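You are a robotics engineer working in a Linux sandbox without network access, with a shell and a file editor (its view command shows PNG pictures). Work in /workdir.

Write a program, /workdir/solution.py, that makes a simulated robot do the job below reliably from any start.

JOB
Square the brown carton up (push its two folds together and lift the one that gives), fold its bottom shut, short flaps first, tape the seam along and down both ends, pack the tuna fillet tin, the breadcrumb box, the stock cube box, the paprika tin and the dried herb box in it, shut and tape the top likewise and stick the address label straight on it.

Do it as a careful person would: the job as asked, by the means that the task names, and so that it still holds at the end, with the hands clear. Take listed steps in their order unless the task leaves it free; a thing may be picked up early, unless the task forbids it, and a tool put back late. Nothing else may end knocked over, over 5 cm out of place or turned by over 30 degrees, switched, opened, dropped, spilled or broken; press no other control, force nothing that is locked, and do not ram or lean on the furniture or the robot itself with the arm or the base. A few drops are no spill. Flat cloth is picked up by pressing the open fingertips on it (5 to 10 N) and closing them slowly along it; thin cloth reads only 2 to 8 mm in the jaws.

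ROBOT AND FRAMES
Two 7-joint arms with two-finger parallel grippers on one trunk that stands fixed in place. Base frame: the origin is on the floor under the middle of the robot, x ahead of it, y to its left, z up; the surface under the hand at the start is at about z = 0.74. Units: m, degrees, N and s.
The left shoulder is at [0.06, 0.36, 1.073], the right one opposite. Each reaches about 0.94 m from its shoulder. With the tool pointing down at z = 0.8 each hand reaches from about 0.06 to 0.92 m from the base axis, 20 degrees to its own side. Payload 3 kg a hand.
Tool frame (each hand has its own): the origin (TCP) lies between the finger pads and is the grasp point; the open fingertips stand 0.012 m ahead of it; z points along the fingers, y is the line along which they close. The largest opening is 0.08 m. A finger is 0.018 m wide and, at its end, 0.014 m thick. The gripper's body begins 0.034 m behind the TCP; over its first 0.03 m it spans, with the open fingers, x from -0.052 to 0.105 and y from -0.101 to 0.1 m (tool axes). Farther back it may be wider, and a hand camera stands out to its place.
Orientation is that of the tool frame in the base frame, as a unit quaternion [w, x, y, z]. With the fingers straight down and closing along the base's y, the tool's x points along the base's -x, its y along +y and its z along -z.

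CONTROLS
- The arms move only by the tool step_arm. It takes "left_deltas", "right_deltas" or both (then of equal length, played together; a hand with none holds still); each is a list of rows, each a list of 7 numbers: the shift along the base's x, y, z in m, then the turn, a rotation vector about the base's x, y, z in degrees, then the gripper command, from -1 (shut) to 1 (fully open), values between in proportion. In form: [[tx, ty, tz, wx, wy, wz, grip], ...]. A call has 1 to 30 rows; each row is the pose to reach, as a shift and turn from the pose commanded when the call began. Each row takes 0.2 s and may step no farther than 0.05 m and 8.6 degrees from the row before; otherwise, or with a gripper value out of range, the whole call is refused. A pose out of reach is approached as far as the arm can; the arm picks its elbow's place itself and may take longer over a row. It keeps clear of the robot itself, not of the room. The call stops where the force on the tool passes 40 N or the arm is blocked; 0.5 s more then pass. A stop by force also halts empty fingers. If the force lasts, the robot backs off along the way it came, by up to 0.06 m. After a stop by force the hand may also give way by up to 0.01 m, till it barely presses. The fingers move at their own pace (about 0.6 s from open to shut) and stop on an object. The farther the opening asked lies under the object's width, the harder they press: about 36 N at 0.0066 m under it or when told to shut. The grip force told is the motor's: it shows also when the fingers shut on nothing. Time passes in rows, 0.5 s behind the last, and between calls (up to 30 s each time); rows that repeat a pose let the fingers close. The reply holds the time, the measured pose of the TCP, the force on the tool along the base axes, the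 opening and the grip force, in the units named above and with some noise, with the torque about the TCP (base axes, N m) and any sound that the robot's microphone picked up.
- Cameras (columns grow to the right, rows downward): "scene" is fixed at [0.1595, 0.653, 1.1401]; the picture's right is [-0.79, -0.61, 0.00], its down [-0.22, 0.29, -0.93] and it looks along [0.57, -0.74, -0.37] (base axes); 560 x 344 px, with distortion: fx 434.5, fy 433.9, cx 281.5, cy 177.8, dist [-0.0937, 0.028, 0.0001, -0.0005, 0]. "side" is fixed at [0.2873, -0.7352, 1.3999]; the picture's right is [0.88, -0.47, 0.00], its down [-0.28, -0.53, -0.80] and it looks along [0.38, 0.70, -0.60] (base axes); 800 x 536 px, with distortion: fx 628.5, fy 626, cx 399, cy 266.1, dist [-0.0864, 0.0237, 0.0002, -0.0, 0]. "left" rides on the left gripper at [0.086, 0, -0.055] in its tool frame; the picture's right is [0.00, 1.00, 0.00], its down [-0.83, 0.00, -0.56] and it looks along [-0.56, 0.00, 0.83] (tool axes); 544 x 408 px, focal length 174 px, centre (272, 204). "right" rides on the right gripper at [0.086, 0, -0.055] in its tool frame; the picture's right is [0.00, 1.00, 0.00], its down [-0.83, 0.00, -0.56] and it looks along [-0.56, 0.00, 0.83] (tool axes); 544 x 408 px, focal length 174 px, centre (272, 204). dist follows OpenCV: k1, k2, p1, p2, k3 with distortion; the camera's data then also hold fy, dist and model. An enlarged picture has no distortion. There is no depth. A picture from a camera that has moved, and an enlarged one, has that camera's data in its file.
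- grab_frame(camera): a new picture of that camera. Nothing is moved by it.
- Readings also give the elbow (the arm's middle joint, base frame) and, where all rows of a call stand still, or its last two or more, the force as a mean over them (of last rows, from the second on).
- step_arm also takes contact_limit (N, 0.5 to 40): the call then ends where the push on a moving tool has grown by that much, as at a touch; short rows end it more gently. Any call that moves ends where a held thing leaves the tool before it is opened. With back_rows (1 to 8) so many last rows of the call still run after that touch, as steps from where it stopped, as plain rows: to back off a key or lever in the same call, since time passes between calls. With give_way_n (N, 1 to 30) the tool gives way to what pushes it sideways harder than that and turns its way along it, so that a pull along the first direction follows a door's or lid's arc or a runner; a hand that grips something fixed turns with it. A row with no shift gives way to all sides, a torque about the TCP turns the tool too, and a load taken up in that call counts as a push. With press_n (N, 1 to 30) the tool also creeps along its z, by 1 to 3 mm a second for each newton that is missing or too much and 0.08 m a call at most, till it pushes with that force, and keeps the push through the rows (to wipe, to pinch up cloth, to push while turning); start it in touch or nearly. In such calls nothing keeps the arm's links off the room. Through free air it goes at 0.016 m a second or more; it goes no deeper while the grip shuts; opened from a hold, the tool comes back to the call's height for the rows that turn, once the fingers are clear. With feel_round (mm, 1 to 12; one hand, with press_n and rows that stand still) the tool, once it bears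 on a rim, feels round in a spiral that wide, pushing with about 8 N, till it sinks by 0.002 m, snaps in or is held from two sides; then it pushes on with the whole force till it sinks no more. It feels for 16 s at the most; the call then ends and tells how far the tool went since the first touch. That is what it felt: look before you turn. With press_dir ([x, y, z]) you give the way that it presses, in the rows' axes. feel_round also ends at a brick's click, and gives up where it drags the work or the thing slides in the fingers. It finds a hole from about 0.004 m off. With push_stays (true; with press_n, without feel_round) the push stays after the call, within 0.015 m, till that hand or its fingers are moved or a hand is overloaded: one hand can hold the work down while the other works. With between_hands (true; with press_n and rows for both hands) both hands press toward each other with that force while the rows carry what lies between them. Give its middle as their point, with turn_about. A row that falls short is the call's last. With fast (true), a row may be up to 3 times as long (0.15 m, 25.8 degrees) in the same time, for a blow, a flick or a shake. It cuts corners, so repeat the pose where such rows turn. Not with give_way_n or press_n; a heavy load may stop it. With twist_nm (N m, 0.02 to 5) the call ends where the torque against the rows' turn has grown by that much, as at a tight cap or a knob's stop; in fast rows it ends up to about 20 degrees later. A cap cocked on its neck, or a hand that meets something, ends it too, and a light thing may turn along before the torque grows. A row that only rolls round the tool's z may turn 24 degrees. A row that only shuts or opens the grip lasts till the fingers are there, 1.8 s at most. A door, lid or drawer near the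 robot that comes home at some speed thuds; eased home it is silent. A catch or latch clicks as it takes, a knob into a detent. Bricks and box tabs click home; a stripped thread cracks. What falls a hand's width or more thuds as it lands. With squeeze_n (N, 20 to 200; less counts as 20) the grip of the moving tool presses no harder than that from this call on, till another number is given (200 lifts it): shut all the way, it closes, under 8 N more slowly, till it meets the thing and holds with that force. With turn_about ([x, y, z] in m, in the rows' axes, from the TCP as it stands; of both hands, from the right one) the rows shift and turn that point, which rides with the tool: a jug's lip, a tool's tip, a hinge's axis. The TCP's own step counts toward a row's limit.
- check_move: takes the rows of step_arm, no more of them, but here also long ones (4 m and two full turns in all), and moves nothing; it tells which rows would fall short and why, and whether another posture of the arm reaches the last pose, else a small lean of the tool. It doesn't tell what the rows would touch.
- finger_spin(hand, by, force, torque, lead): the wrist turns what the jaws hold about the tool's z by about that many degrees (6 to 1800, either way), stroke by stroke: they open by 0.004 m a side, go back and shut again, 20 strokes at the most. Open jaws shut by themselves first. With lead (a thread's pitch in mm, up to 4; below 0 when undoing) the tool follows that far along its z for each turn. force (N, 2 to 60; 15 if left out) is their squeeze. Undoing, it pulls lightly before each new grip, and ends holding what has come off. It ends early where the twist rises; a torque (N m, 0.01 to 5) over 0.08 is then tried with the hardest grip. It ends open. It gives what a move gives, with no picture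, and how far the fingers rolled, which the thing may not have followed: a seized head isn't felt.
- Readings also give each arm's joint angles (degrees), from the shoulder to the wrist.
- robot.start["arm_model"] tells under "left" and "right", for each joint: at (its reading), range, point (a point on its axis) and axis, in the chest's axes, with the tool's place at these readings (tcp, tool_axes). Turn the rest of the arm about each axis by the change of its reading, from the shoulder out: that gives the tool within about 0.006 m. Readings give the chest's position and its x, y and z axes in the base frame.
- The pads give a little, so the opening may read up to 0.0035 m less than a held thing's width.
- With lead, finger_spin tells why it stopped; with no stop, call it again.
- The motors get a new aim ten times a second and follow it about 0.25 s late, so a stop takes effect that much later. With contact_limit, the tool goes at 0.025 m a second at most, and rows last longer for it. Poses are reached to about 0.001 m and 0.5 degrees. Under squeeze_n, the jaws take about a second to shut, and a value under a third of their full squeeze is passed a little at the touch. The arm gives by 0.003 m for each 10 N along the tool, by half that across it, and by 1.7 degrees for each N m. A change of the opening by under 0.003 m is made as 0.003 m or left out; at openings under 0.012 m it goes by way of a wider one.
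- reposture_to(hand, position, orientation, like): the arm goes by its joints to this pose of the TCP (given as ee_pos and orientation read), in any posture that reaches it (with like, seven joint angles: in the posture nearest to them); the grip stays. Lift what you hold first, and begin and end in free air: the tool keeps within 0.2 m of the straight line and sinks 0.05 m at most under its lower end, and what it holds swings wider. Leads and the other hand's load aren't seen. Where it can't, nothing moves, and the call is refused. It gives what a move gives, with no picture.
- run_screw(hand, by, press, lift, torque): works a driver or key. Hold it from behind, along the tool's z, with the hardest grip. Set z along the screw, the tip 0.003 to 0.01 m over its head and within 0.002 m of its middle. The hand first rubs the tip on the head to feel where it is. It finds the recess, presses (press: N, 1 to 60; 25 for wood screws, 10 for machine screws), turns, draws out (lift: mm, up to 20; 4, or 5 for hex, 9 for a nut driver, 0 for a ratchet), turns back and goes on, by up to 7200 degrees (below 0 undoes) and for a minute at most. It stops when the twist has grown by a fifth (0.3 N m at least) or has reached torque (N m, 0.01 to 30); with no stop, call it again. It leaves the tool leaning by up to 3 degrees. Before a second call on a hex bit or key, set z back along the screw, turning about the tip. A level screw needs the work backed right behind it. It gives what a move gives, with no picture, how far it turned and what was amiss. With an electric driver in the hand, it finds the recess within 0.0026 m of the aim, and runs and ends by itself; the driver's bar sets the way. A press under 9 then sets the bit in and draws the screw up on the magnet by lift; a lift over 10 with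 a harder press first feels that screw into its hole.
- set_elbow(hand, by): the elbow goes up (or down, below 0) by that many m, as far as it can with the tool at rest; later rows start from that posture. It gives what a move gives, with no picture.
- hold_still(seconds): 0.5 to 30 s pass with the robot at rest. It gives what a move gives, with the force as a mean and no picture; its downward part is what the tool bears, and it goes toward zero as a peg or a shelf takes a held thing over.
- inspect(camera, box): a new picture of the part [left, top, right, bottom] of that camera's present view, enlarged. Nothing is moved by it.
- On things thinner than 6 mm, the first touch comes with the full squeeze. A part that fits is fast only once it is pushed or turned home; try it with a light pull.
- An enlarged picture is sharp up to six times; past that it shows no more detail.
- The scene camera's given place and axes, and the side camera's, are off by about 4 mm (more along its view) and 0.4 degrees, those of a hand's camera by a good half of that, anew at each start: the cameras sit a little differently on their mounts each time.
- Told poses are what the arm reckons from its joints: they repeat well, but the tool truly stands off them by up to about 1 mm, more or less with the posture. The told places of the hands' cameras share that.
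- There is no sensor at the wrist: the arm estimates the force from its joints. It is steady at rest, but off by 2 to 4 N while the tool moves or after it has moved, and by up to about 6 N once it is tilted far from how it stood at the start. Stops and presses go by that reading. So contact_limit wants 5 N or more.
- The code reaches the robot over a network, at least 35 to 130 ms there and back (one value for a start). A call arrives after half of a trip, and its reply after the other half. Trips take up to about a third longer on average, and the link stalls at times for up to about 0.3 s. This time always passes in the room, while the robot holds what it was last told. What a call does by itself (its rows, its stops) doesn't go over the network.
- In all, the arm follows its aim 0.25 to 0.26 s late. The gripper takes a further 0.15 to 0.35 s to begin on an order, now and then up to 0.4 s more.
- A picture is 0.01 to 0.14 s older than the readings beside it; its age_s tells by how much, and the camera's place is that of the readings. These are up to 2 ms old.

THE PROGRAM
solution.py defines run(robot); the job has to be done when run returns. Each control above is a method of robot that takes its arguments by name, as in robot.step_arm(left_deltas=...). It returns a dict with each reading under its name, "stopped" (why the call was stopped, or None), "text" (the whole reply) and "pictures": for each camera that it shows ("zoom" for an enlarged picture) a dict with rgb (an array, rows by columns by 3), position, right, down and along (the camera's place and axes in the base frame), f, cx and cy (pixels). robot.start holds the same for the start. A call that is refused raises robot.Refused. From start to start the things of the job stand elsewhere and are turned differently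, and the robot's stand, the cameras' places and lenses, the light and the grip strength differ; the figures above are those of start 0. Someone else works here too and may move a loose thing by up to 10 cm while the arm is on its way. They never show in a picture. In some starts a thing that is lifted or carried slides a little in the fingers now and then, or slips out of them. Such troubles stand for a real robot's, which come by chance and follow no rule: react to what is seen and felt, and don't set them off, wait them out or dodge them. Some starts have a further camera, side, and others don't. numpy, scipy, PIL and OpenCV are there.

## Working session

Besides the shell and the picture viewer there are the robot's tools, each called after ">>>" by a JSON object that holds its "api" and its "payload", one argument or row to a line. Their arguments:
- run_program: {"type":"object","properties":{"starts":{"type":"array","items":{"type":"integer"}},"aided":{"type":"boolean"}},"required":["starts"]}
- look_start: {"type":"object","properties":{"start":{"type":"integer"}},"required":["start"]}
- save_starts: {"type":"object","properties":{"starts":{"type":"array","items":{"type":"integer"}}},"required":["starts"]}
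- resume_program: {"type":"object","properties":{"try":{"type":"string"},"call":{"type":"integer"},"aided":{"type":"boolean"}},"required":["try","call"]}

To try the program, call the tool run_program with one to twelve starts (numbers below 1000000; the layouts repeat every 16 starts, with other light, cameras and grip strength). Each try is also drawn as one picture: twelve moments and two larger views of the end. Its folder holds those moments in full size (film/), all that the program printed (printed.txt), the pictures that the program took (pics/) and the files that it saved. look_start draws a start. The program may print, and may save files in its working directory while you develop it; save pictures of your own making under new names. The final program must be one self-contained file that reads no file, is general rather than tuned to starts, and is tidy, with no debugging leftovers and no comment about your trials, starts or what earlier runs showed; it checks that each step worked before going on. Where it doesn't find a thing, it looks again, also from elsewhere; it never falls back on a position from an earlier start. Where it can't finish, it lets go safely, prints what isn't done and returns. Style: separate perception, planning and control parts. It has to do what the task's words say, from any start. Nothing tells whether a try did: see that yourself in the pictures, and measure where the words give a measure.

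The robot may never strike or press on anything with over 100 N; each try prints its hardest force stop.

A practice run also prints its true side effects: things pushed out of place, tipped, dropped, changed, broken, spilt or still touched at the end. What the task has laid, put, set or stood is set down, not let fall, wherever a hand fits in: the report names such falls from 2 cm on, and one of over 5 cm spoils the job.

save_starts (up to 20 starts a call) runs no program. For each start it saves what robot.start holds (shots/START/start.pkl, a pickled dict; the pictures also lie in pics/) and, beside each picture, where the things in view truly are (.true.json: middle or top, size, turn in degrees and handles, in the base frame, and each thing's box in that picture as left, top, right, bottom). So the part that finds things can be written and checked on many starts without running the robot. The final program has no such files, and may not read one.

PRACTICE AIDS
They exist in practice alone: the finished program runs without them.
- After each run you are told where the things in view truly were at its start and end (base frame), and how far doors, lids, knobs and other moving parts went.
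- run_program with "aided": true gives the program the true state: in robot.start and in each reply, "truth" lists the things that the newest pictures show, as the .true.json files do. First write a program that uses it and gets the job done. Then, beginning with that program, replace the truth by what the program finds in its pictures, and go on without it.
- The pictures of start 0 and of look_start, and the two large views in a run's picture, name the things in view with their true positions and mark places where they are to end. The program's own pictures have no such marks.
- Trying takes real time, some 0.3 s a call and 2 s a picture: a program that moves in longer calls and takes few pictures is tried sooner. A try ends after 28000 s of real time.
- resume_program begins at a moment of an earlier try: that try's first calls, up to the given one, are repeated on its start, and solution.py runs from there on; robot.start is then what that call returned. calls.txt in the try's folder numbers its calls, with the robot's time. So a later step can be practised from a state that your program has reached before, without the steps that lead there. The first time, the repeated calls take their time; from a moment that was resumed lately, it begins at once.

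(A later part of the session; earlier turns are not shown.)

```bash
cd /workdir && cat src/b_perception.py
```

```text
# =============================================================================
# Perception
# =============================================================================

WOOD = np.array([0.418, 0.335, 0.247])      # shares of red, green and blue in the bench
# Each colour is a stretch, from pale to deep, in the plane of
# (red less blue, green less their mean), both as shares of the sum.
COLOURS = {
    "blue": ((-0.045, -0.003), (-0.32, -0.012)),
    "yellow": ((0.075, 0.020), (0.38, 0.095)),
    "green": ((0.000, 0.028), (-0.03, 0.220)),
    "red": ((0.045, -0.020), (0.55, -0.200)),
    "purple": ((-0.018, -0.032), (-0.14, -0.200)),
    "brown": ((0.150, 0.001), (0.23, 0.001)),
    "orange": ((0.330, -0.008), (0.55, -0.030)),
    "mat": ((-0.045, 0.055), (-0.075, 0.070)),
    "grey": ((-0.020, 0.000), (0.02, 0.000)),
}
PACKAGING = dict(zip(GOODS, ("blue", "yellow", "green", "red", "purple")))
FRINGES = {"red": "purple", "yellow": "green", "green": "mat"}      # colour: whose blurred rim mimics it


def morph(mask, operation, size):
    kernel = cv2.getStructuringElement(cv2.MORPH_ELLIPSE, (size, size))
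    return cv2.morphologyEx(mask.astype(np.uint8), operation, kernel) > 0


def hulls(mask, least_area):
    contours = cv2.findContours(mask.astype(np.uint8), cv2.RETR_EXTERNAL, cv2.CHAIN_APPROX_SIMPLE)[0]
    return [cv2.convexHull(c)[:, 0].astype(float) for c in contours if cv2.contourArea(c) >= least_area]


def white_balance(picture):
    """Gains that give the bench its true colour and a brightness of one half."""
    rgb = picture["rgb"].astype(np.float32) / 255
    hue, saturation, value = cv2.split(cv2.cvtColor(rgb, cv2.COLOR_RGB2HSV))
    wood = rgb[(hue > 15) & (hue < 50) & (saturation > 0.28) & (saturation < 0.6) & (value > 0.25)]
    if len(wood) < 2000:
        return np.ones(3, np.float32)
    total = wood.sum(axis=1, keepdims=True)
    return (WOOD / np.median(wood / total, axis=0) * 1.5 / np.median(total)).astype(np.float32)


class View:
    """A picture of a hand's camera, with its geometry and its colours."""

    def __init__(self, picture, gains, mount):
        self.picture = picture
        self.focal = picture["f"]
        self.middle = np.array([picture["cx"], picture["cy"]]) - 0.5
        self.origin, self.axes = self.placed(mount)
        rgb = cv2.GaussianBlur(picture["rgb"].astype(np.float32) / 255 * gains, (0, 0), 0.7)
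        red, green, blue = cv2.split(rgb)
        total = red + green + blue + 0.01
        self.shape = total.shape
        self.brightness = total / 3
        warm, leafy = (red - blue) / total, (green - (red + blue) / 2) / total * 2.5
        self.leafy, self.deep_red = leafy, (warm > 0.12) & (leafy < -0.17)
        self.greener = 3 * (green - red * WOOD[1] / WOOD[0])        # than wood or cardboard, in light or shade
        self.tone = np.dstack([self.greener, 2 * (blue - red * WOOD[2] / WOOD[0]), self.brightness])
        self.unlike = {}
        for colour, ((x0, y0), (x1, y1)) in COLOURS.items():
            x, y, dx, dy = warm - x0, leafy - y0 * 2.5, x1 - x0, (y1 - y0) * 2.5
            depth = np.clip((x * dx + y * dy) / (dx * dx + dy * dy), 0, 1)
            self.unlike[colour] = np.hypot(x - depth * dx, y - depth * dy)
        self.least_unlike = np.min(list(self.unlike.values()), axis=0)
        self.white = (self.brightness > 0.55) & (self.unlike["grey"] < 0.07)

    def placed(self, mount):
        """The camera's place and axes, given the shift and turn of its mount."""
        axes = np.array([self.picture[name] for name in ("right", "down", "along")])
        turn = Rotation.from_rotvec(np.radians(mount[3:])).as_matrix()
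        return np.array(self.picture["position"]) + mount[:3] @ axes, turn @ axes

    def pixels(self, points, mount=None):
        origin, axes = (self.origin, self.axes) if mount is None else self.placed(mount)
        local = (points - origin) @ axes.T
        return self.middle + self.focal * local[..., :2] / np.maximum(local[..., 2:], 1e-2)

    def on_plane(self, pixels, z):
        rays = (np.asarray(pixels, float) - self.middle) / self.focal @ self.axes[:2] + self.axes[2]
        return self.origin + rays * (z - self.origin[2]) / np.minimum(rays[..., 2:], -1e-3)

    def scale(self, points):
        """Pixels per metre at these points."""
        return self.focal / np.maximum((points - self.origin) @ self.axes[2], 1e-2)

    def shows(self, pixels, margin=0):
        return np.all((pixels >= margin) & (pixels <= np.array(self.shape[::-1]) - 1 - margin), axis=-1)

    def sample(self, image, pixels):
        places = pixels.reshape(len(pixels), -1, 2).astype(np.float32)
        values = cv2.remap(image.astype(np.float32), places, None, cv2.INTER_LINEAR)
        return values.reshape(pixels.shape[:-1] + image.shape[2:])

    def mask(self, colour):
        return (self.unlike[colour] <= self.least_unlike) & (self.brightness > 0.1)

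    def share(self, colour, points):
        """How much of each of these points shows this colour."""
        return self.sample(self.mask(colour), self.pixels(points))

    def outlines(self, colour, least_area):
        """The convex outlines of the patches of one colour."""
        mask = self.mask(colour)
        if colour in FRINGES:
            mask &= ~morph(morph(self.mask(FRINGES[colour]), cv2.MORPH_OPEN, 5), cv2.MORPH_DILATE, 7)
        mask |= self.white & morph(morph(mask, cv2.MORPH_OPEN, 3), cv2.MORPH_DILATE, 9)       # print and gloss
        core = morph(morph(mask, cv2.MORPH_CLOSE, 3), cv2.MORPH_OPEN, 5)
        rim = self.unlike[colour] < np.minimum(self.unlike["brown"], self.unlike["mat"])
        return hulls(morph(core, cv2.MORPH_CLOSE, 9) | (morph(core, cv2.MORPH_DILATE, 5) & rim), least_area)

    def inside(self, outline):
        return cv2.fillConvexPoly(np.zeros(self.shape, np.uint8), outline.astype(np.int32), 1) > 0

    def covered(self, box):
        """The part of the picture that a box takes up."""
        return self.inside(cv2.convexHull(self.pixels(box.corners()).astype(np.float32))[:, 0])

    def edges_near(self, ends, reach, image):
        """For short strokes in the picture: their normals, the offset of the best edge and its strength."""
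        tangents = ends[:, 1] - ends[:, 0]
        tangents /= np.linalg.norm(tangents, axis=1, keepdims=True) + 1e-9
        normals = tangents[:, ::-1] * [1, -1]
        offsets = np.arange(-reach - 1.5, reach + 1.6, 0.5)
        places = ends[:, :1] + normals[:, None] * offsets[:, None]
        profile = np.mean([self.sample(image, places + tangents[:, None] * slide) for slide in (-3, -1, 1, 3)], axis=0)
        steps = np.linalg.norm((profile[:, 6:] - profile[:, :-6]).reshape(len(ends), len(offsets) - 6, -1), axis=2)
        best = np.argmax(steps * (1 - 0.4 * (offsets[3:-3] / reach) ** 2), axis=1)
        return normals, offsets[3:-3][best], steps.max(axis=1) * self.shows(places[:, [0, -1]], 3).all(axis=1)


def fit_box(view, outline, size, height_spread):
    """The box of this size that fits an outline, which may lack its shaded sides; and the misfit in metres."""
    angles = np.arange(0, 360, 10)
    directions = np.array([cos(angles), sin(angles)])
    extent = (outline @ directions).max(axis=0)

    def box_of(values):
        return Box(at_height(values, TABLE + size[2] / 2 + height_spread * abs(values[3])), values[2], size)

    def misfit(values):
        corners = box_of(values).corners()
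        reach = view.pixels(corners) @ directions
        whole, top = reach.max(axis=0), reach[1::2].max(axis=0)
        excess = whole - extent - 0.7 * np.clip(whole - extent, 0, whole - top)
        return np.r_[excess / view.scale(corners[1]) * 1000, values[3]]

    rough = view.on_plane(outline.mean(axis=0), TABLE + size[2] / 2)
    best = min((least_squares(misfit, (*rough[:2], yaw, 0.1), loss="soft_l1", x_scale=(0.01, 0.01, 10, 1), max_nfev=25)
                for yaw in (0, 60, 120)), key=lambda result: result.cost)
    return box_of(best.x), np.sqrt(np.mean(best.fun ** 2)) / 1000


def fit_edges(views, images, strokes_of, start, spread, reaches, least_step, seen_at=None):
    """Pull a model onto the edges in pictures; gives its parameters and the share of strokes that found an edge.

    strokes_of(parameters) gives for each view the pixels of both ends of short strokes along the model's edges,
    seen_at(parameters) those of them that should show, and spread how far each parameter may be off.
    """
    start, spread = np.array(start, float), np.array(spread, float)
    parameters, support = start, 0.0
    for reach in reaches:
        matches, expected = [], 0
        seen = seen_at(parameters) if seen_at else [True] * len(views)
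        for view, image, ends, wanted in zip(views, images, strokes_of(parameters), seen):
            chosen = np.flatnonzero(wanted & view.shows(ends[:, 0], reach + 5))
            normals, offsets, steps = view.edges_near(ends[chosen] if len(chosen) else ends[:1], reach, image)
            found = np.flatnonzero(steps[:len(chosen)] > least_step)
            targets = ends[chosen[found], 0] + normals[found] * offsets[found, None]
            matches.append((chosen[found], normals[found], targets))
            expected += len(chosen)

        def misfits(values):
            return np.concatenate([np.sum((ends[chosen, 0] - targets) * normals, axis=1)
                                   for ends, (chosen, normals, targets) in zip(strokes_of(values), matches)])

        weights = 0.4 / np.sqrt(1 + (misfits(parameters) / (0.4 * reach)) ** 2)
        scaled = least_squares(lambda v: np.r_[misfits(start + v * spread) * weights, v],
                               (parameters - start) / spread, loss="soft_l1", f_scale=0.5, max_nfev=4).x
        parameters = start + scaled * spread
        support = np.sum(np.abs(misfits(parameters)) < 2) / max(expected, 1)
    return parameters, support


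def rectangle_strokes(centre, yaw, size, count=24):
    corners = centre + (np.array([[-1, -1, 0], [1, -1, 0], [1, 1, 0], [-1, 1, 0]]) * [*size, 0] / 2) @ rotation(Z, yaw).T
    sides = np.roll(corners, -1, axis=0) - corners
    shares = np.linspace(0.05, 0.95, count)[:, None] + [0, 0.01]
    return (corners[:, None, None] + sides[:, None, None] * shares[..., None]).reshape(-1, 2, 3)


Gun = namedtuple("Gun", "hub yaw")
Seat = namedtuple("Seat", "sag sink slide")     # how far the gun has turned, and slid along the fingers and its handle


def find_mat(view):
    """The middle of the cutting mat, roughly."""
    cell = 0.005
    points = grid(np.arange(0.3, 1.1, cell), np.arange(-0.9, 0.5, cell), MAT)
    cover = cv2.boxFilter(view.share("mat", points), -1, tuple(round(side / cell) for side in MAT_SIZE[::-1]),
                          borderType=cv2.BORDER_CONSTANT)
    return points[cover >= 0.99 * cover.max()].mean(axis=0) if cover.max() > 0.12 else None


def calibrate_mounts(views, hands, mat):
    """How each hand's camera sits on its mount, from how the views disagree about the mat; and the mat's middle."""
    def mounts_of(values):
        return dict(zip(HANDS, values[5:].reshape(2, 6)))

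    def strokes_of(values):
        strokes = rectangle_strokes(at_height(values, MAT - 0.001), values[2], values[3:5], 40)
        return [view.pixels(strokes, mounts_of(values)[hand]) for view, hand in zip(views, hands)]

    values, _ = fit_edges(views, [np.clip(view.greener, 0, 0.6) for view in views], strokes_of,
                          np.r_[mat[:2], 0, MAT_SIZE, np.zeros(12)],
                          [0.03, 0.03, 2, 0.0015, 0.0015] + [0.002, 0.002, 0.003, 0.2, 0.2, 0.2] * 2,
                          (14, 10, 6, 4, 3, 2, 2), 0.15)
    return mounts_of(values), at_height(values, MAT)


def find_good(view, name, close=False):
    """The packet of this name on the bench. From close by, it is also told if it lies on its side or on top of something."""
    length, width, height = GOODS[name]
    found = []
    for outline in view.outlines(PACKAGING[name], 60):
        area = cv2.contourArea(outline.astype(np.float32)) / view.scale(view.on_plane(outline.mean(axis=0), TABLE + height / 2)) ** 2
        inside = view.inside(outline)
        coloured = view.mask(PACKAGING[name])[inside]
        if not (0.4 < area / (length * width) < 5 and view.shows(outline, 2).all() and coloured.mean() > 0.25
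                and np.mean(coloured | view.white[inside]) > 0.6 and np.median(view.brightness[inside]) > 0.22):
            continue
        found.append(fit_box(view, outline, GOODS[name], 0))
        if close and found[-1][1] > 0.002:
            for size in ((length, width, height), (length, height, width), (width, height, length)):
                box, misfit = fit_box(view, outline, size, 0.03)
                found.append((box, 1.5 * misfit + 0.001))
    box, misfit = min(found, key=lambda item: item[1], default=(None, 1))
    return box if misfit < 0.0045 else None


def find_gun(view):
    """The tape gun on the bench, by the red hub of its roll and its red handle."""
    cell = 0.004
    points = grid(np.arange(0.45, 1.0, cell), np.arange(-1.0, 0.3, cell), GUN_TOP)
    radii = np.hypot(*np.mgrid[-12:13, -12:13]) * cell
    disc, ring = radii < HUB - cell, (radii > HUB + cell) & (radii < ROLL - cell)
    likeness = cv2.filter2D(view.sample(view.deep_red, view.pixels(points)), -1, disc / disc.sum() - ring / ring.sum())
    if likeness.max() < 0.8:
        return None
    angles = np.arange(0, 360, 10)[:, None] + [0, 1]
    rim = np.stack([cos(angles), sin(angles), 0 * angles], axis=-1) * HUB
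    values, _ = fit_edges([view], [view.greener], lambda v: [view.pixels(at_height(v, GUN_TOP) + rim)],
                          points[likeness > 0.97 * likeness.max()].mean(axis=0)[:2], (0.01, 0.01), (8, 4, 3), 0.08)
    hub = at_height(values, GUN_TOP)
    handle = grid(np.linspace(-0.055, 0.035, 19), np.linspace(-0.014, 0.014, 15), 0) + HANDLE_FROM_HUB
    yaws = np.arange(-90, 90, 0.5)
    cover = view.sample(view.deep_red, view.pixels(np.array([hub + handle @ rotation(Z, yaw).T for yaw in yaws]))).mean(axis=(1, 2))
    if cover.max() < 0.4:
        return None
    return Gun(hub, np.average(yaws, weights=np.maximum(cover - 0.6 * cover.max(), 0)))


def find_seat(view, tool):
    """How the gun sits in the hand that took this picture, by the edges and ends of its handle."""
    red = cv2.GaussianBlur(morph(view.deep_red, cv2.MORPH_CLOSE, 15).astype(np.float32), (0, 0), 1)
    edges = np.array([[[x + step, side * 0.0105, -0.008] for step in (0, 0.001)]
                      for side in (-1, 1) for x in np.linspace(0.02, 0.088, 30)])
    stations = np.arange(-0.055, 0.09, 0.0005)

    def pixels_of(points, values):
        held = points @ (rotation(Y, values[0]) @ rotation(Z, values[3])).T + [0, values[2], values[1]]
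        return view.pixels(tool.point + held @ tool.frame.T)

    def along_handle(image, values):
        return view.sample(image, pixels_of(grid(stations, np.linspace(-0.004, 0.004, 7), -0.0105), values)).mean(axis=1)

    shown = stations[along_handle(red, np.zeros(4)) > 0.5]
    if len(shown) < 20:
        return None
    if shown.max() < 0.08:
        return Seat(0, 0, HANDLE_ENDS[1] - shown.max())
    values, support = fit_edges([view], [red], lambda v: [pixels_of(edges, v)], np.zeros(4), (8, 0.01, 0.003, 4),
                                (40, 25, 12, 6, 3), 0.4)
    leafy = along_handle(view.leafy, values)[stations < 0.01]
    front = stations[5 + np.argmax(leafy[:-10] - leafy[10:])]
    return Seat(*values[:2], max(HANDLE_ENDS[0] - front, 0)) if support > 0.6 else None


def find_label(view, z):
    """The address label, lying level at this height; its yaw points away from the robot."""
    def strokes_of(values):
        return [view.pixels(rectangle_strokes(at_height(values, z), values[2], LABEL))]

    for outline in hulls(morph(morph(view.white, cv2.MORPH_CLOSE, 7), cv2.MORPH_OPEN, 15), 400):
        corners = cv2.boxPoints(cv2.minAreaRect(view.on_plane(outline, z)[:, :2].astype(np.float32) * 1000)) / 1000
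        short, long = sorted(np.diff(corners[:3], axis=0), key=np.linalg.norm)
        if abs(np.linalg.norm(long) - LABEL[0]) < 0.02 and abs(np.linalg.norm(short) - LABEL[1]) < 0.02:
            values, support = fit_edges([view], [view.tone], strokes_of, [*corners.mean(axis=0), yaw_of(long)],
                                        (0.01, 0.01, 10), (8, 4, 3), 0.06)
            label = Box(at_height(values, z), wrap(values[2], 180), (*LABEL, 0.001))
            rims = [view.pixels(rectangle_strokes(label.centre, label.yaw, np.add(LABEL, grown))) for grown in (-0.008, 0.016)]
            within, beyond = (view.sample(view.white, rim).mean() for rim in rims)
            if support > 0.6 and within > 0.7 and beyond < 0.2 and view.shows(rims[1]).all():
                return label
    return None


class Clutter:
    """Whatever else stands on the bench. Its height is not seen, so wide things count as tall."""
    CELL = 0.004

    def __init__(self, mat):
        self.points = grid(np.arange(0.52, 0.98, self.CELL), mat[1] + np.arange(0.05, 0.75, self.CELL), TABLE)
        self.taken = np.zeros(self.points.shape[:2], bool)
        self.gap = np.ones(self.taken.shape)

    def update(self, view, known):
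        """Take in the part of the bench that this view shows, leaving out the known boxes."""
        other = morph((view.unlike["brown"] > 0.07) | (view.brightness < 0.24), cv2.MORPH_OPEN, 3)
        for box in known:
            other &= ~view.covered(replace(box, size=tuple(np.add(box.size, 0.016))))
        other = morph(other, cv2.MORPH_CLOSE, 9)
        levels = [view.pixels(self.points + Z * height) for height in (0.01, 0.025)]
        taken = np.all([view.sample(other, pixels) > 0.5 for pixels in levels], axis=0)
        self.taken = morph(np.where(view.shows(levels[0]) & view.shows(levels[1]), taken, self.taken), cv2.MORPH_OPEN, 5)
        inward, outward = (cv2.distanceTransform(mask.astype(np.uint8), cv2.DIST_L2, 3) for mask in (self.taken, ~self.taken))
        self.gap = (np.minimum(outward, 100) - inward) * self.CELL

    def distance(self, points):
        cells = np.clip(np.round((points - self.points[0, 0])[..., :2] / self.CELL), 0, np.subtract(self.gap.shape, 1))
        gap = self.gap[cells[..., 0].astype(int), cells[..., 1].astype(int)]
        return np.maximum(gap, points[..., 2] - TABLE - np.maximum(0.056, -gap))


def panel_strokes():
    """Short strokes along the edges of a panel, in its own half-edges, and the two faces that meet at each."""
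    strokes, faces = [], []
    for axis, count in ((0, 14), (1, 7)):
        for side, face, place in product((-1, 1), (-1, 1), np.linspace(-0.88, 0.88, count)):
            direction, first, second = np.eye(3)[axis], np.eye(3)[1 - axis] * side, Z * face
            strokes.append([first + second + direction * (place + step) for step in (0, 0.02)])
            faces.append([first, second])
    return np.array(strokes), np.array(faces)


PANEL_STROKES, PANEL_FACES = panel_strokes()


def carton_strokes(carton):
    panels = carton.panels()
    return (panels[:, None, None, 0] + np.einsum("sek,pkd->psed", PANEL_STROKES, panels[:, 1:])).reshape(-1, 2, 3)


def carton_outline(carton, eye):
    """Which of the carton's strokes stand out against something well behind them, seen from this point."""
    panels, points = carton.panels(), carton_strokes(carton)[:, 0]
    normals = np.einsum("sek,pkd->psed", PANEL_FACES, panels[:, 1:]).reshape(-1, 2, 3)
    normals /= np.linalg.norm(normals, axis=2, keepdims=True)
    rays = (points - eye) / np.linalg.norm(points - eye, axis=1, keepdims=True)
    facing = np.einsum("sed,sd->se", normals, rays)
    outward = normals.sum(axis=1) - rays * facing.sum(axis=1, keepdims=True)
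    probes = points + 0.004 * outward / (np.linalg.norm(outward, axis=1, keepdims=True) + 1e-9) + 0.012 * rays
    inverses = np.linalg.inv(panels[:, 1:])
    starts = np.einsum("pd,pdk->pk", eye - panels[:, 0], inverses)[:, None]
    spans = np.einsum("sd,pdk->psk", probes - eye, inverses) + 1e-12
    low, high = (-np.sign(spans) - starts) / spans, (np.sign(spans) - starts) / spans
    blocked = low.max(axis=2) < np.minimum(high.min(axis=2), 1)
    return (facing[:, 0] * facing[:, 1] < 0) & ~blocked.any(axis=0)


def place_carton(views, guess, mat, yaw_range):
    """Where a carton of this shape best covers the brown on the mat and none of the green."""
    shrink, weights = 4, []
    for view in views:
        weight = view.covered(mat_box(mat)) * ((view.mask("brown") | view.mask("orange")) * 1.0 - view.mask("mat"))
        weights.append(cv2.resize(weight, None, fx=1 / shrink, fy=1 / shrink, interpolation=cv2.INTER_AREA))
    panels = guess.panels()
    quads = panels[:, None, 0] + np.array([[-1, -1], [1, -1], [1, 1], [-1, 1]]) @ panels[:, 1:3] - guess.centre

    def cover(move):
        moved = guess.centre + at_height(move, 0) + quads @ rotation(Z, move[2]).T
        total = 0.0
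        for view, weight in zip(views, weights):
            canvas = np.zeros(weight.shape, np.uint8)
            for quad in ((view.pixels(moved) + 0.5) / shrink - 0.5) * 16:
                cv2.fillConvexPoly(canvas, quad.astype(np.int32), 1, shift=4)
            total += np.sum(weight * canvas) / weight.size
        return total - 0.02 * np.hypot(*move[:2])

    def climb(move):
        for steps in np.outer((8, 4, 2, 1), (0.002, 0.002, 1)):
            for _ in range(6):
                better = max([move, *(move + np.diag(steps)), *(move - np.diag(steps))], key=cover)
                if better is move:
                    break
                move = better
        return move

    shifts = np.linspace(-0.1, 0.1, 7)
    moves = sorted(np.array(list(product(shifts, shifts, np.arange(-yaw_range, yaw_range + 1, 15)))), key=cover)
    move = max(map(climb, [np.zeros(3), *moves[-3:]]), key=cover)
    return replace(guess, x=guess.x + move[0], y=guess.y + move[1], yaw=guess.yaw + move[2])


def fit_carton(views, guess, skew_spread, fold_spread):
    """The carton that fits the edges in the pictures, from a close guess; and the share of its outline found."""
    def carton_of(values):
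        return replace(guess, x=values[0], y=values[1], yaw=values[2], skew=values[3], flaps=tuple(values[4:]))

    def strokes_of(values):
        strokes = carton_strokes(carton_of(values))
        return [view.pixels(strokes) for view in views]

    values, support = fit_edges(views, [view.tone for view in views], strokes_of,
                                [guess.x, guess.y, guess.yaw, guess.skew, *guess.flaps],
                                [0.01, 0.01, 4, skew_spread, *[fold_spread] * 4], (12, 8, 5, 3), 0.05,
                                lambda values: [carton_outline(carton_of(values), view.origin) for view in views])
    return carton_of(values), support


def outline_score(views, carton):
    """How many strokes of the carton's outline lie on an edge, less those that do not."""
    strokes, score = carton_strokes(carton), 0.0
    for view in views:
        ends = view.pixels(strokes[carton_outline(carton, view.origin)])
        ends = ends[view.shows(ends[:, 0], 10)]
        if len(ends):
            score += np.sum(np.minimum(view.edges_near(ends, 4, view.tone)[2] / 0.08, 1) - 0.6)
    return score


def find_carton(views, guess, mat, unsure=(), skew_spread=3):
    """The carton, anywhere on the mat and with the unsure flaps at any fold; and the share of its outline found."""
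    fit = partial(fit_carton, views, skew_spread=skew_spread, fold_spread=15 if unsure else 1)
    carton, support = max(map(fit, (guess, place_carton(views, guess, mat, 45))), key=lambda found: found[1])
    for name in unsure:
        carton = max((carton.with_folds(**{name: fold}) for fold in range(-96, 91, 6)), key=partial(outline_score, views))
    return fit(carton) if unsure else (carton, support)


def tape_cover(views, carton):
    """The share of the seam that looks unlike the card on both sides of it."""
    stations = carton.lid + np.linspace(-0.1, 0.1, 21)[:, None, None] * carton.along
    taped = []
    for view in views:
        left, seam, right = (view.sample(view.tone, view.pixels(stations + np.outer(offsets, carton.across))).mean(axis=1)
                             for offsets in ((0.036, 0.044), (-0.012, 0.012), (-0.036, -0.044)))
        taped.append(np.minimum(np.linalg.norm(seam - left, axis=1), np.linalg.norm(seam - right, axis=1)) > 0.15)
    return np.any(taped, axis=0).mean()


def lies_in(view, carton, name):
    """Whether the packet of this name shows inside the open carton."""
    cell = 0.004
    floor = grid(np.arange(-0.105, 0.105, cell), np.arange(-0.07, 0.07, cell), 0) @ rotation(Z, carton.yaw).T
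    shown = morph(view.share(PACKAGING[name], carton.centre + floor) > 0.5, cv2.MORPH_OPEN, 3)
    return shown.sum() * cell ** 2 > 0.25 * GOODS[name][0] * GOODS[name][1]
```

```bash
cd /workdir && cat src/c_planning.py src/d_control.py
```

```text
# =============================================================================
# Planning
# =============================================================================

Pose = namedtuple("Pose", "point frame opening", defaults=(None, None, None))   # None: as it was
Transfer = namedtuple("Transfer", "room hand grasp release")

TIP, FINGER = 0.012, 0.009          # the fingertips stand this far ahead, and to either side
OPEN, SHUT = 0.08, 0.0
PLAY = 0.014                        # the fingers open this much wider than what they take
CRUISE = 1.05                       # height at which a hand clears everything
CARRY = 0.90                        # and at which goods pass over the spread flaps
SHOULDERS = {hand: np.array([0.06, 0.36 * SIDE[hand], 1.073]) for hand in HANDS}
END = LENGTH / 2 + BOARD            # from the carton's middle to the outside of an end wall
PINCH = 0.057                       # from a flap's hinge to where it is pinched
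FLAT_SKEW = 2
FLAT_HALF = (LENGTH + WIDTH) / 2


def shifted(pose, shift):
    return pose._replace(point=pose.point + shift)


def tip_at(point, frame, edge, opening=None):
    """The pose that puts one edge of the fingertips (+1: the camera's) on a point."""
    return Pose(point - frame @ [FINGER * edge, 0, TIP], frame, opening)


def attitude(hand, frame):
    """A tool frame as a lean (rotation vector) and a yaw that lies within the wrist's range."""
    axis = np.cross(-Z, frame[:, 2])
    lean = axis / (np.linalg.norm(axis) + 1e-12) * np.arctan2(np.linalg.norm(axis), -frame[2, 2])
    camera = Rotation.from_rotvec(-lean).apply(np.array(frame[:, 0]))
    middle = -50 * SIDE[hand]
    return np.r_[np.degrees(lean), wrap(yaw_of(-camera) - middle) + middle]


def frame_of(lean_and_yaw):
    return Rotation.from_rotvec(np.radians(lean_and_yaw[:3])).as_matrix() @ down(lean_and_yaw[3])


def spare_reach(hand, pose):
    """How much farther the arm could stretch at this pose; below 0 it is out of reach."""
    wrist = pose.point - 0.2104 * pose.frame[:, 2] - SHOULDERS[hand]
    outward_yaw = -SIDE[hand] * attitude(hand, pose.frame)[3]
    if pose.frame[2, 2] < -0.5 and not -SIDE[hand] * yaw_of(wrist) - 145 < outward_yaw < 220:
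        return -1.0
    return 0.714 - np.hypot(np.hypot(*wrist[:2]) - 0.088, wrist[2])


def within_reach(hand, pose):
    """The pose, drawn toward the shoulder if it is too far off."""
    while spare_reach(hand, pose) < 0.005 and pose.point[0] > 0.4:
        pose = shifted(pose, unit(at_height(SHOULDERS[hand] - pose.point, 0)) * 0.01)
    return pose


def hand_points(pose):
    """Points on the fingers, body, camera and wrist."""
    parts = [grid([-FINGER, 0, FINGER], side * (pose.opening / 2 + np.linspace(0, thickness, 3)), z)
             for side in (-1, 1) for z, thickness in ((TIP, 0.014), (0, 0.017), (-0.012, 0.021), (-0.024, 0.026))]
    for z in (-0.034, -0.06, -0.09):
        parts += [grid([-0.035, 0, 0.035], np.linspace(-0.102, 0.102, 11), z), grid([-0.052], [-0.045, 0, 0.045], z),
                  grid([0.055, 0.08, 0.108], [-0.025, 0, 0.025], min(z, -0.048))]
    parts += [grid([-0.05, 0, 0.05], [-0.05, 0, 0.05], z) for z in (-0.13, -0.18)]
    return pose.point + np.concatenate([part.reshape(-1, 3) for part in parts]) @ pose.frame.T


def clearance(points, obstacles):
    return min(obstacle.distance(points).min() for obstacle in obstacles)


def solid_points(box, count=7):
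    shares = np.linspace(-0.5, 0.5, count)
    return box.centre + (grid(shares, shares, 0).reshape(-1, 3) * box.size) @ rotation(Z, box.yaw).T


def gun_boxes(gun):
    turn = rotation(Z, gun.yaw)
    rolls = [Box(gun.hub - Z * 0.022, gun.yaw + 30 * k, (2 * ROLL * cos(15), ROLL * 0.55, 0.056)) for k in range(6)]
    return rolls + [Box(gun.hub + turn @ HANDLE_FROM_HUB, gun.yaw, (0.13, 0.02, 0.03))]


def label_boxes(label):
    feeder = at_height(label.centre + heading(label.yaw) * 0.024, TABLE + FEEDER[2] / 2)
    return [Box(feeder, label.yaw, FEEDER), replace(label, size=(*LABEL, 0.012))]


def carton_boxes(carton):
    """The open carton with its long flaps spread flat and its short flaps upright."""
    return [Box(carton.centre + Z * FLAP / 2, carton.yaw, (2 * END, WIDTH + 2 * BOARD, DEPTH + FLAP)),
            Box(carton.lid, carton.yaw, (LENGTH, WIDTH + 2 * FLAP + 2 * BOARD, 0.02))]


def parked(hand):
    return Pose(np.array([0.64, 0.62 * SIDE[hand], CRUISE + 0.03]), down(-40 * SIDE[hand]))


def above(hand, x, y):
    """A pose that looks down on the bench ahead of this point."""
    return within_reach(hand, Pose(np.array([x, y, CRUISE]), down(), OPEN))


def beside(hand, spot):
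    """A pose that looks at the carton from the hand's own side."""
    return within_reach(hand, Pose(at_height(spot + Y * SIDE[hand] * 0.17, 1.11), leaning(Y * SIDE[hand], 20), OPEN))


def work_spot(mat):
    """Where the carton is folded: on the mat, as far as the left arm reaches."""
    return np.array([mat[0] - 0.062, max(mat[1] - 0.015, -0.315), MAT])


# ---- squaring up ----------------------------------------------------------------------------------

class Squaring:
    """Poses of the two hands that push the folds of the flat carton together and raise the right one."""

    def __init__(self, flat):
        self.flat, self.along = flat, flat.along
        self.left_fold = at_height(flat.centre, MAT) - flat.along * FLAT_HALF
        right_fold = self.left_fold + flat.along * 2 * FLAT_HALF
        self.pivot = right_fold + Z * 0.0088 - self.rising(FLAT_SKEW) * WIDTH   # the groove is 8.8 mm up
        for self.slide in np.arange(0.125, 0.03, -0.005):
            self.reach = min(spare_reach("left", self.left(angle, 0.004)) for angle in range(24, 85, 6))
            if self.reach > 0.004:
                break

    def rising(self, angle):
        return self.along * cos(angle) + Z * sin(angle)

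    def slid(self, angle):
        """The left hand pushes the carton on as it rises, to get room for leaning its camera down."""
        return self.along * self.slide * np.clip((cos(20) - cos(angle)) / (cos(20) - cos(84)), 0, 1)

    def left(self, angle, push):
        tilt = np.interp(angle, (50, 84), (7, 26))
        height = np.interp(angle, (16, 24), (0.0025, 0.0045)) + 2 * FINGER * sin(tilt)
        point = self.left_fold + self.slid(angle) + self.along * push + Z * height
        return tip_at(point, leaning(-self.along, tilt), -1, 0.04)

    def right(self, angle, push, press=0.0):
        frame = tool_frame(-Z * cos(20) - self.along * sin(20), -self.along)
        point = self.pivot + self.slid(angle) + self.rising(angle) * (WIDTH - press) - self.along * push
        return tip_at(point, frame, 1, 0.04)

    def both(self, angle, push, press=0.0):
        return {"left": self.left(angle, push), "right": self.right(angle, push, press)}

    def result(self, skew):
        centre = self.left_fold + self.slid(84) + self.along * (LENGTH + WIDTH * cos(skew)) / 2
        return replace(self.flat, x=centre[0], y=centre[1], skew=skew)


def squaring_merit(flat, mat, obstacles):
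    """How much room and reach the hands have for squaring a flat carton that lies here."""
    path = Squaring(flat)
    poses = [*path.both(FLAT_SKEW, -0.013).values(), *(path.left(angle, 0) for angle in (66, 72, 84))]
    sheet = Box(flat.centre + Z * 0.006, flat.yaw, (2 * FLAT_HALF, DEPTH + 2 * FLAP, 0))
    points = np.concatenate([solid_points(sheet, 15), *map(hand_points, poses)])
    return min(clearance(points, obstacles), 0.012) + 3 * min(path.reach, 0.004) + 0.02 * path.slide \
        - 0.03 * abs(flat.x - mat[0] + 0.055) - 0.02 * abs(flat.y - mat[1])


def plan_squaring(mat, obstacles):
    """Where the flat carton should lie."""
    return max((Carton(mat[0] + dx, mat[1] + dy, -90, FLAT_SKEW, lying=True)
                for dx in (-0.085, -0.07, -0.055, -0.04) for dy in np.arange(-0.05, 0.051, 0.005)),
               key=partial(squaring_merit, mat=mat, obstacles=obstacles))


def sliding(flat, goal, mat, height):
    """Poses that slide the flat carton to the goal. It turns only while it slides, so the way may be a detour."""
    turn, way = goal.yaw - flat.yaw, np.linalg.norm(goal.centre - flat.centre)
    midway = (flat.centre + goal.centre) / 2
    midway[0] = min(midway[0] + np.sqrt(max((0.005 * turn) ** 2 - way ** 2, 0)) / 2, max(mat[0], midway[0]))
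    return [Pose(at_height(point, height), down(flat.yaw + 90 + share * turn)) for point, share in ((midway, 0.53), (goal.centre, 1.06))]


def upper_hinge(carton):
    """The middle of the hinge of the upper flap that faces the robot, on the lying carton."""
    return carton.centre + carton.slant * WIDTH / 2 + carton.axis * DEPTH / 2 + Z * BOARD / 2


def pinch(carton, hinge, pitch):
    """The fingers on that flap's tip, pointing at its hinge and this far from straight down."""
    frame = tool_frame(-carton.axis * sin(pitch) - Z * cos(pitch), carton.along)
    return Pose(hinge - frame[:, 2] * PINCH, frame)


def standing_up(carton):
    """Poses that tip the lying carton up over its far lower edge and draw it in while lifting it."""
    edge = at_height(carton.centre - carton.axis * (DEPTH / 2 + FLAP), MAT)
    poses = []
    for angle in range(10, 91, 10):
        lift = np.interp(angle, (0, 20, 90), (0, 0.012, 0.045))
        hinge = edge + rotation(-carton.along, angle) @ (upper_hinge(carton) - edge) + carton.axis * 0.2 * angle / 90
        poses.append(pinch(carton, hinge + Z * lift, min(60, 90 - angle)))
    return poses


def standing(carton):
    """The pinch on the right flap of the carton as it stands."""
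    hinge, direction, _ = carton.flap("right", carton.fold("right"))
    return Pose(hinge + direction * PINCH, down(carton.yaw))


# ---- flaps ----------------------------------------------------------------------------------------

def spreading(carton, hand, angle, radius, gap=0.0):
    """Fingers on the inner face of the hand's long flap, which stands this far outward."""
    tilt = 28 if hand == "left" else 20
    hinge, direction, normal = carton.flap(hand, -angle)
    point = hinge + direction * radius - normal * (BOARD / 2 + gap)
    return tip_at(point, leaning(carton.wall(hand)[1], tilt), 1 if angle < 90 - tilt else -1, 0.05)


def folding_short(carton, name, angle):
    """Shut fingers on the tip of a short flap; they bear down on it, as a push would slide the carton."""
    hinge, direction, normal = carton.flap(name, angle)
    inward = -carton.wall(name)[1]
    closing = unit(inward + carton.along * np.sign(inward @ carton.along))
    point = hinge + direction * np.interp(angle, (90, 100), (FLAP, 0.054)) + normal * BOARD / 2 + carton.slant * 0.02
    point += inward * np.interp(angle, (90, 100), (0, 0.014)) + Z * (TIP - np.interp(angle, (15, 35), (0.0025, 0)))
    return Pose(point, tool_frame(-Z, -carton.across + closing * (carton.across @ closing)), SHUT)


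def holding_short(carton):
    """The open right hand on both short flaps, between their tips and clear of the left flap."""
    tips = [hinge + direction * FLAP for hinge, direction, _ in
            (carton.flap(name, carton.fold(name)) for name in ("near", "far"))]
    point = at_height(np.mean(tips, axis=0) - carton.slant * 0.04, carton.lid[2] + TIP - 0.0025)
    return Pose(point, down(carton.yaw + 90), OPEN)


def folding_long(carton, hand, angle, offset=0.0):
    """Fingers on the outer face of the hand's long flap. The right camera is on top, clear of the tape gun."""
    hinge, direction, normal = carton.flap(hand, angle)
    gap = BOARD / 2 + max(0, 2 * FINGER * sin(angle - 45))
    frame = tool_frame(-Z - carton.wall(hand)[1], -Z * SIDE[hand])
    return tip_at(hinge + direction * 0.06 + normal * gap + carton.along * offset, frame, -SIDE[hand], 0.06)


def on_lid(carton, along, across, height, turn=0):
    """The left fingertips on the shut flaps; turned by 45 degrees, they straddle the seam."""
    point = carton.lid + carton.along * along + carton.across * across + Z * height
    return tip_at(point, rotation(Z, turn) @ leaning(carton.across, 45), 1, 0.06)


# ---- tape gun -------------------------------------------------------------------------------------

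def gun_grasp(gun):
    return Pose(gun.hub + rotation(Z, gun.yaw) @ GRIP_FROM_HUB, down(gun.yaw), 0.05)


def seated(pose, seat):
    """The pose that puts a gun which has shifted in the fingers where this pose would put one that has not."""
    frame = pose.frame @ rotation(Y, -seat.sag)
    return pose._replace(point=pose.point + pose.frame[:, 0] * seat.slide - frame[:, 2] * seat.sink, frame=frame)


def gun_swing(carton):
    """Where the gun has room to swing between lying level and hanging."""
    return np.array([0.6, carton.y - 0.17, carton.lid[2] + 0.21])


def rolling(carton, along, height, lean):
    """The gun hanging over the seam, its roller here from the lid's middle, its head leaning ahead."""
    ahead = carton.along * sin(lean) - Z * cos(lean)
    gun = np.column_stack([ahead, np.cross(-carton.across, ahead), -carton.across])
    return Pose(carton.lid + carton.along * along + Z * height - gun @ ROLLER_FROM_GRIP, gun @ down())


# ---- turning over ---------------------------------------------------------------------------------

def clamping(point, yaw, roll, gap):
    """Both hands on the long walls at either side of a point, rolled about the line between them."""
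    across = heading(yaw + 90)
    poses = {}
    for hand in HANDS:
        outward = across * SIDE[hand]
        frame = rotation(across, roll) @ tool_frame(-Z * cos(65) - outward * sin(65), Z)
        poses[hand] = tip_at(point + outward * (WIDTH / 2 + BOARD + gap), frame, 1, 0.06)
    return poses


# ---- packing --------------------------------------------------------------------------------------

# Where each thing goes: its middle along and across the carton, its turn, and the height of its underside.
STOWAGE = dict(zip(GOODS, ((0.054, 0, 0, 0), (-0.053, 0, 0, 0), (0, -0.051, 0, 0),
                           (0, -0.010, 90, 0.032), (0, 0.051, 0, 0))))


def stowed(name, carton):
    along, across, turn, height = STOWAGE[name]
    size = GOODS[name]
    middle = carton.centre + carton.along * along + carton.across * across
    return Box(at_height(middle, MAT + 2 * BOARD + height + size[2] / 2), carton.yaw + turn, size)


def peering(carton, frame):
    """The upright hand with its camera over the middle of the carton."""
    return Pose(carton.lid + Z * 0.12 - frame[:, 0] * 0.075, frame)


def carried(grasp, box, goal):
    """Where a grasp ends up when its box is taken to the goal."""
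    turn = rotation(Z, goal.yaw - box.yaw)
    return Pose(goal.centre + turn @ (grasp.point - box.centre), turn @ grasp.frame, grasp.opening)


def grasps_of(box, leans, offsets):
    for quarter, lean, offset in product(range(4), leans, offsets):
        yaw, width = box.yaw + 90 * quarter, box.size[1 - quarter % 2]
        if width < OPEN - 0.01 and abs(offset) < box.size[quarter % 2] / 2 - 0.012:
            point = at_height(box.centre + heading(yaw) * offset, box.top - 0.001 - 0.003 * abs(sin(lean)))
            yield Pose(point, rotation(heading(yaw + 90), lean) @ down(yaw), width + PLAY)


def room_for(hand, pose, obstacles):
    """The least clearance of a hand that comes in along its fingers; below 0 it does not fit or reach."""
    back = -pose.frame[:, 2]
    reach = min(spare_reach(hand, shifted(pose, shift)) for shift in (0, back * 0.06, at_height([0, 0], 0.9 - pose.point[2])))
    if reach < 0.004:
        return reach - 0.004
    points = hand_points(pose)
    return min(clearance(points + back * np.arange(0, 0.1, 0.015)[:, None, None], obstacles),
               points[:, 2].min() - MAT, 0.012)


def releases_in(carton, name, grasp, box):
    """Upright poses that let the thing go over its place, as deep as the hand fits between the flaps."""
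    for half_turn in (0, 180):
        goal = stowed(name, carton)
        pose = carried(grasp, box, replace(goal, yaw=goal.yaw + half_turn))
        pose = pose._replace(point=at_height(pose.point, max(pose.point[2] + 0.001, carton.lid[2] - 0.032)))
        if np.abs((hand_points(pose) - carton.centre) @ carton.along).max() < LENGTH / 2 - 0.003:
            yield pose


def best_of(plans):
    """The plan that leaves the most room, if any leaves some."""
    return max((plan for plan in plans if plan.room > 0), key=lambda plan: plan.room, default=None)


def packings(name, box, carton, obstacles):
    """Ways to take a thing straight into the carton."""
    for hand, grasp in product(HANDS, grasps_of(box, (0,), (0, 0.006, -0.006, 0.012))):
        for release in releases_in(carton, name, grasp, box):
            if spare_reach(hand, shifted(release, Z * 0.14)) > 0:
                off_centre = np.linalg.norm((grasp.point - box.centre)[:2])
                yield Transfer(room_for(hand, grasp, obstacles) - 0.1 * off_centre, hand, grasp, release)


def ranked(poses, obstacles):
    """Those of these poses that a hand can take, roomy and upright ones first."""
    rated = [(room_for(hand, pose, obstacles) - 0.02 * (1 + pose.frame[2, 2]), hand, pose)
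             for pose in poses for hand in HANDS]
    return sorted((entry for entry in rated if entry[0] > 0), key=lambda entry: -entry[0])


def relays(name, box, carton, obstacles):
    """Ways to set a thing down on a free spot from where it can be packed."""
    grasps = ranked(grasps_of(box, (0, 18, -18, 35, -35), (0, 0.012, -0.012)), obstacles)[:12]
    spots = [replace(box, centre=at_height([x, y], box.centre[2]), yaw=yaw) for yaw in (0, 90)
             for x in np.arange(0.565, 0.8, 0.03) for y in carton.y + np.arange(0.2, 0.5, 0.03)]
    spots = sorted(spots, key=lambda spot: -min(clearance(solid_points(spot, 3), obstacles), 0.06))
    for spot in spots[:40] if grasps else ():
        onward = best_of(packings(name, spot, carton, obstacles))
        if onward and clearance(solid_points(spot), obstacles) > 0.012:
            for (room, hand, grasp), half_turn in product(grasps, (0, 180)):
                release = carried(grasp, box, replace(spot, yaw=spot.yaw + half_turn))
                yield Transfer(min(room, onward.room, room_for(hand, release, obstacles)), hand, grasp, release)


def presses_on(box):
    leans = [np.zeros(3)] + [heading(direction) * tilt for direction in range(0, 360, 45) for tilt in (12, 24, 36)]
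    for lean, yaw in product(leans, range(0, 360, 30)):
        frame = frame_of([*lean, yaw])
        lowest = [*-np.sign(frame[2, :2].round(2)) * (FINGER, 0.012), TIP]
        yield Pose(at_height(box.centre, box.top) - frame @ lowest, frame, SHUT)


def drags(box, obstacles):
    """Ways to slide a thing, under the fingertips, to where it can be grasped."""
    presses = ranked(presses_on(box), obstacles)[:12]
    least = min(clearance(solid_points(box), obstacles) - 0.002, 0.006)
    for distance, direction in product((0.025, 0.05, 0.08), range(0, 360, 30)) if presses else ():
        path = np.outer(np.linspace(0.25, 1, 4), heading(direction) * distance)
        goal = replace(box, centre=box.centre + path[-1])
        if goal.centre[0] > 0.54 and clearance(solid_points(box) + path[:, None], obstacles) > least:
            for onward, _, _ in ranked(grasps_of(goal, (0, 18, -18), (0,)), obstacles)[:1]:
                for room, hand, press in presses:
                    rooms = [room, onward] + [room_for(hand, shifted(press, shift), obstacles) for shift in path[1::2]]
                    yield Transfer(min(rooms), hand, press, shifted(press, path[-1]))


def plan_packing(name, box, carton, obstacles):
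    """The next move for a thing, as its kind and its poses: the most direct one that leaves fair room."""
    fallback = (None, None)
    for kind, plans in (("pack", packings(name, box, carton, obstacles)), ("relay", relays(name, box, carton, obstacles)),
                        ("drag", drags(box, obstacles))):
        plan = best_of(plans)
        if plan and plan.room > 0.004:
            return kind, plan
        if plan and (fallback[1] is None or plan.room > fallback[1].room):
            fallback = kind, plan
    return fallback


# ---- label ----------------------------------------------------------------------------------------

def label_frame(yaw, pitch):
    """One finger over the label and one under it, pointing along it and down by the pitch."""
    return tool_frame(heading(yaw) * cos(pitch) - Z * sin(pitch), heading(yaw + 90))


def label_grasp(label):
    frame = label_frame(label.yaw, 32)
    tips = label.centre - heading(label.yaw) * (LABEL[0] / 2 - 0.014) + Z * 0.007
    return Pose(tips - frame[:, 2] * TIP, frame, 0.025)


def label_place(carton):
    return carton.lid + carton.across * 0.033


def laying_label(carton):
    """Poses that set the label's free end down and roll the rest on after it."""
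    return [Pose(label_place(carton) + carton.along * along + Z * height, label_frame(carton.yaw, 45))
            for along, height in ((-0.012, 0.1), (-0.012, 0.09), (-0.016, 0.08), (-0.03, 0.065),
                                  (-0.042, 0.045), (-0.05, 0.034))]


# =============================================================================
# Control
# =============================================================================

BRISK, GENTLE = 0.04, 0.02                          # metres a row, through free air
EASY_POSTURE = [0, 18, -25, 98, 8, 67, -58]         # joint angles of a parked arm


class Stalled(Exception):
    """A step did not go as it should."""


def expect(condition, complaint):
    if not condition:
        raise Stalled(complaint)


class Arms:
    """Takes the hands through poses and keeps their latest readings."""

    def __init__(self, robot):
        self.robot, self.reading, self.heard = robot, robot.start, ""
        self.aim = {hand: self.pose(hand) for hand in HANDS}
        self.adrift = set()         # hands whose commanded pose is only roughly known

    def pose(self, hand):
        frame = Rotation.from_quat(np.roll(self.reading[f"{hand}_orientation"], -1)).as_matrix()
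        return Pose(np.array(self.reading[f"{hand}_ee_pos"]), frame, self.reading[f"{hand}_opening"])

    def force(self, hand):
        return np.array(self.reading[f"{hand}_wrist_force"])

    def move(self, hand, *poses, **options):
        return self.move_both(*({hand: pose} for pose in poses), **options)

    def shift(self, hand, *shifts, **options):
        return self.move(hand, *(shifted(self.aim[hand], shift) for shift in shifts), **options)

    def grip(self, hand, opening):
        self.move(hand, Pose(opening=opening), rest=4, step=0.01)
        return self.pose(hand).opening

    def move_both(self, *stages, step=BRISK, turn=7.5, rest=0, **options):
        """Go through stages of poses by hand; tells whether a touch that was asked for ended the move."""
        rows = self.rows(stages, step, turn)
        rows += rows[-1:] * rest
        self.heard = ""
        while rows:
            count = next((i for i, row in enumerate(rows[:30]) for hand, pose in row.items()
                          if np.linalg.norm(turn_between(self.aim[hand].frame, pose.frame)) > 160), 30)
            if self.play(rows[:count], options):
                return True
            rows = rows[count:]
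        if step >= BRISK and not options:
            for hand in self.adrift & set(stages[0]):
                self.take_measured(hand)
                self.adrift.remove(hand)
        return False

    def rows(self, stages, step, turn):
        now, rows = {hand: self.aim[hand] for hand in stages[0]}, []
        for stage in stages:
            goal = {hand: Pose(*(old if new is None else new for old, new in zip(now[hand], stage[hand]))) for hand in now}
            spans = {hand: np.array([np.r_[pose.point, attitude(hand, pose.frame)] for pose in (now[hand], goal[hand])])
                     for hand in now}
            count = int(max(max(np.linalg.norm(change[:3]) / step, (np.linalg.norm(change[3:6]) + abs(change[6])) / turn)
                            for change in (end - start for start, end in spans.values())) + 0.999) or 1
            for index in range(1, count + 1):
                between = {hand: start + (end - start) * index / count for hand, (start, end) in spans.items()}
                rows.append({hand: Pose(values[:3], frame_of(values[3:]), goal[hand].opening)
                             for hand, values in between.items()})
            now = goal
        return rows

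    def play(self, rows, options):
        deltas = {f"{hand}_deltas": [[*map(float, row[hand].point - self.aim[hand].point),
                                      *map(float, turn_between(self.aim[hand].frame, row[hand].frame)),
                                      float(np.clip(2 * row[hand].opening / OPEN - 1, -1, 1))] for row in rows]
                  for hand in rows[0]}
        try:
            self.reading = self.robot.step_arm(**deltas, **options)
        except self.robot.Refused as refusal:
            raise Stalled(f"a move was refused: {refusal}")
        text, stopped = self.reading["text"], self.reading["stopped"]
        self.heard += "".join(line for line in text.splitlines() if line.startswith("heard"))
        self.aim.update(rows[-1])
        short = "out of reach" in text and any(
            np.linalg.norm(self.pose(hand).point - self.aim[hand].point) > 0.004 for hand in rows[0])
        if stopped or short or "press_n" in options:
            for hand in rows[0]:
                self.take_measured(hand)
        if stopped or "out of reach" in text or "press_n" in options:
            self.adrift.update(rows[0])
        expect(not short, "a pose was out of reach")
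        expect(not stopped or "contact_limit" in options, stopped)
        return bool(stopped)

    def park(self, hand):
        """Take a hand out of the way, and its arm back to an easy posture if the shoulder has swung round."""
        self.travel({hand: parked(hand)})
        joints = self.reading[f"{hand}_joint angles"]
        if joints[1] < 0 or max(abs(joints[0]), abs(joints[2]), abs(joints[4])) > 75:
            point, frame, _ = self.aim[hand]
            self.reading = self.robot.reposture_to(
                hand=hand, position=point.tolist(), orientation=np.roll(Rotation.from_matrix(frame).as_quat(), 1).tolist(),
                like=EASY_POSTURE)
            self.take_measured(hand)

    def back_off(self, hand):
        """Draw a hand back from whatever it touches."""
        back = -self.aim[hand].frame[:, 2]
        if self.aim[hand].point[2] < CRUISE - 0.03:
            self.shift(hand, back * 0.01 + Z * 0.005, back * 0.07 + Z * 0.03, step=0.02)

    def take_measured(self, hand):
        self.aim[hand] = self.pose(hand)._replace(opening=self.aim[hand].opening)

    def travel(self, goals, height=CRUISE):
        """Up to a height that clears what stands about, across, and down to these poses by hand."""
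        def rising(hand):
            point = self.aim[hand].point
            return Pose(at_height(point, max(point[2], height)))

        self.move_both({hand: rising(hand) for hand in goals},
                       {hand: goal._replace(point=at_height(goal.point, max(goal.point[2], height)))
                        for hand, goal in goals.items()}, goals)


class Eyes:
    """Takes pictures with the cameras on the hands."""
    FINGER_ROW = 0.6        # share of the picture's height that lies above the fingers

    def __init__(self, arms):
        self.arms = arms
        self.mounts = {hand: np.zeros(6) for hand in HANDS}
        self.gains, self.first = {}, {}

    def wide(self, hand):
        picture = self.arms.robot.grab_frame(camera=hand)["pictures"][hand]
        if hand not in self.gains:
            self.gains[hand] = white_balance(picture)
        view = View(picture, self.gains[hand], self.mounts[hand])
        self.first.setdefault(hand, (view, self.arms.pose(hand)))
        return view

    def zoom(self, hand, points, margin=0.0):
        """An enlarged picture that takes in these points and a margin round them."""
        if hand not in self.first:
            self.wide(hand)
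        (view, then), now = self.first[hand], self.arms.pose(hand)
        points = (points[:, None] + CORNERS * [margin, margin, 0]).reshape(-1, 3)
        pixels = view.pixels(then.point + (points - now.point) @ now.frame @ then.frame.T)
        full = np.array(view.shape[::-1])
        low, high = np.clip([pixels.min(axis=0) - 6, pixels.max(axis=0) + 6], 0, full)
        size = full * np.clip(np.max((high - low) / full), 1 / 5, 1)
        corner = (low + high - size) / 2
        corner[1] = min(corner[1], max(high[1], self.FINGER_ROW * full[1]) - size[1])
        corner = np.clip(corner, 0, full - size)
        box = [int(round(value)) for value in (*corner, *(corner + size))]
        return View(self.arms.robot.inspect(camera=hand, box=box)["pictures"]["zoom"], self.gains[hand], self.mounts[hand])
```

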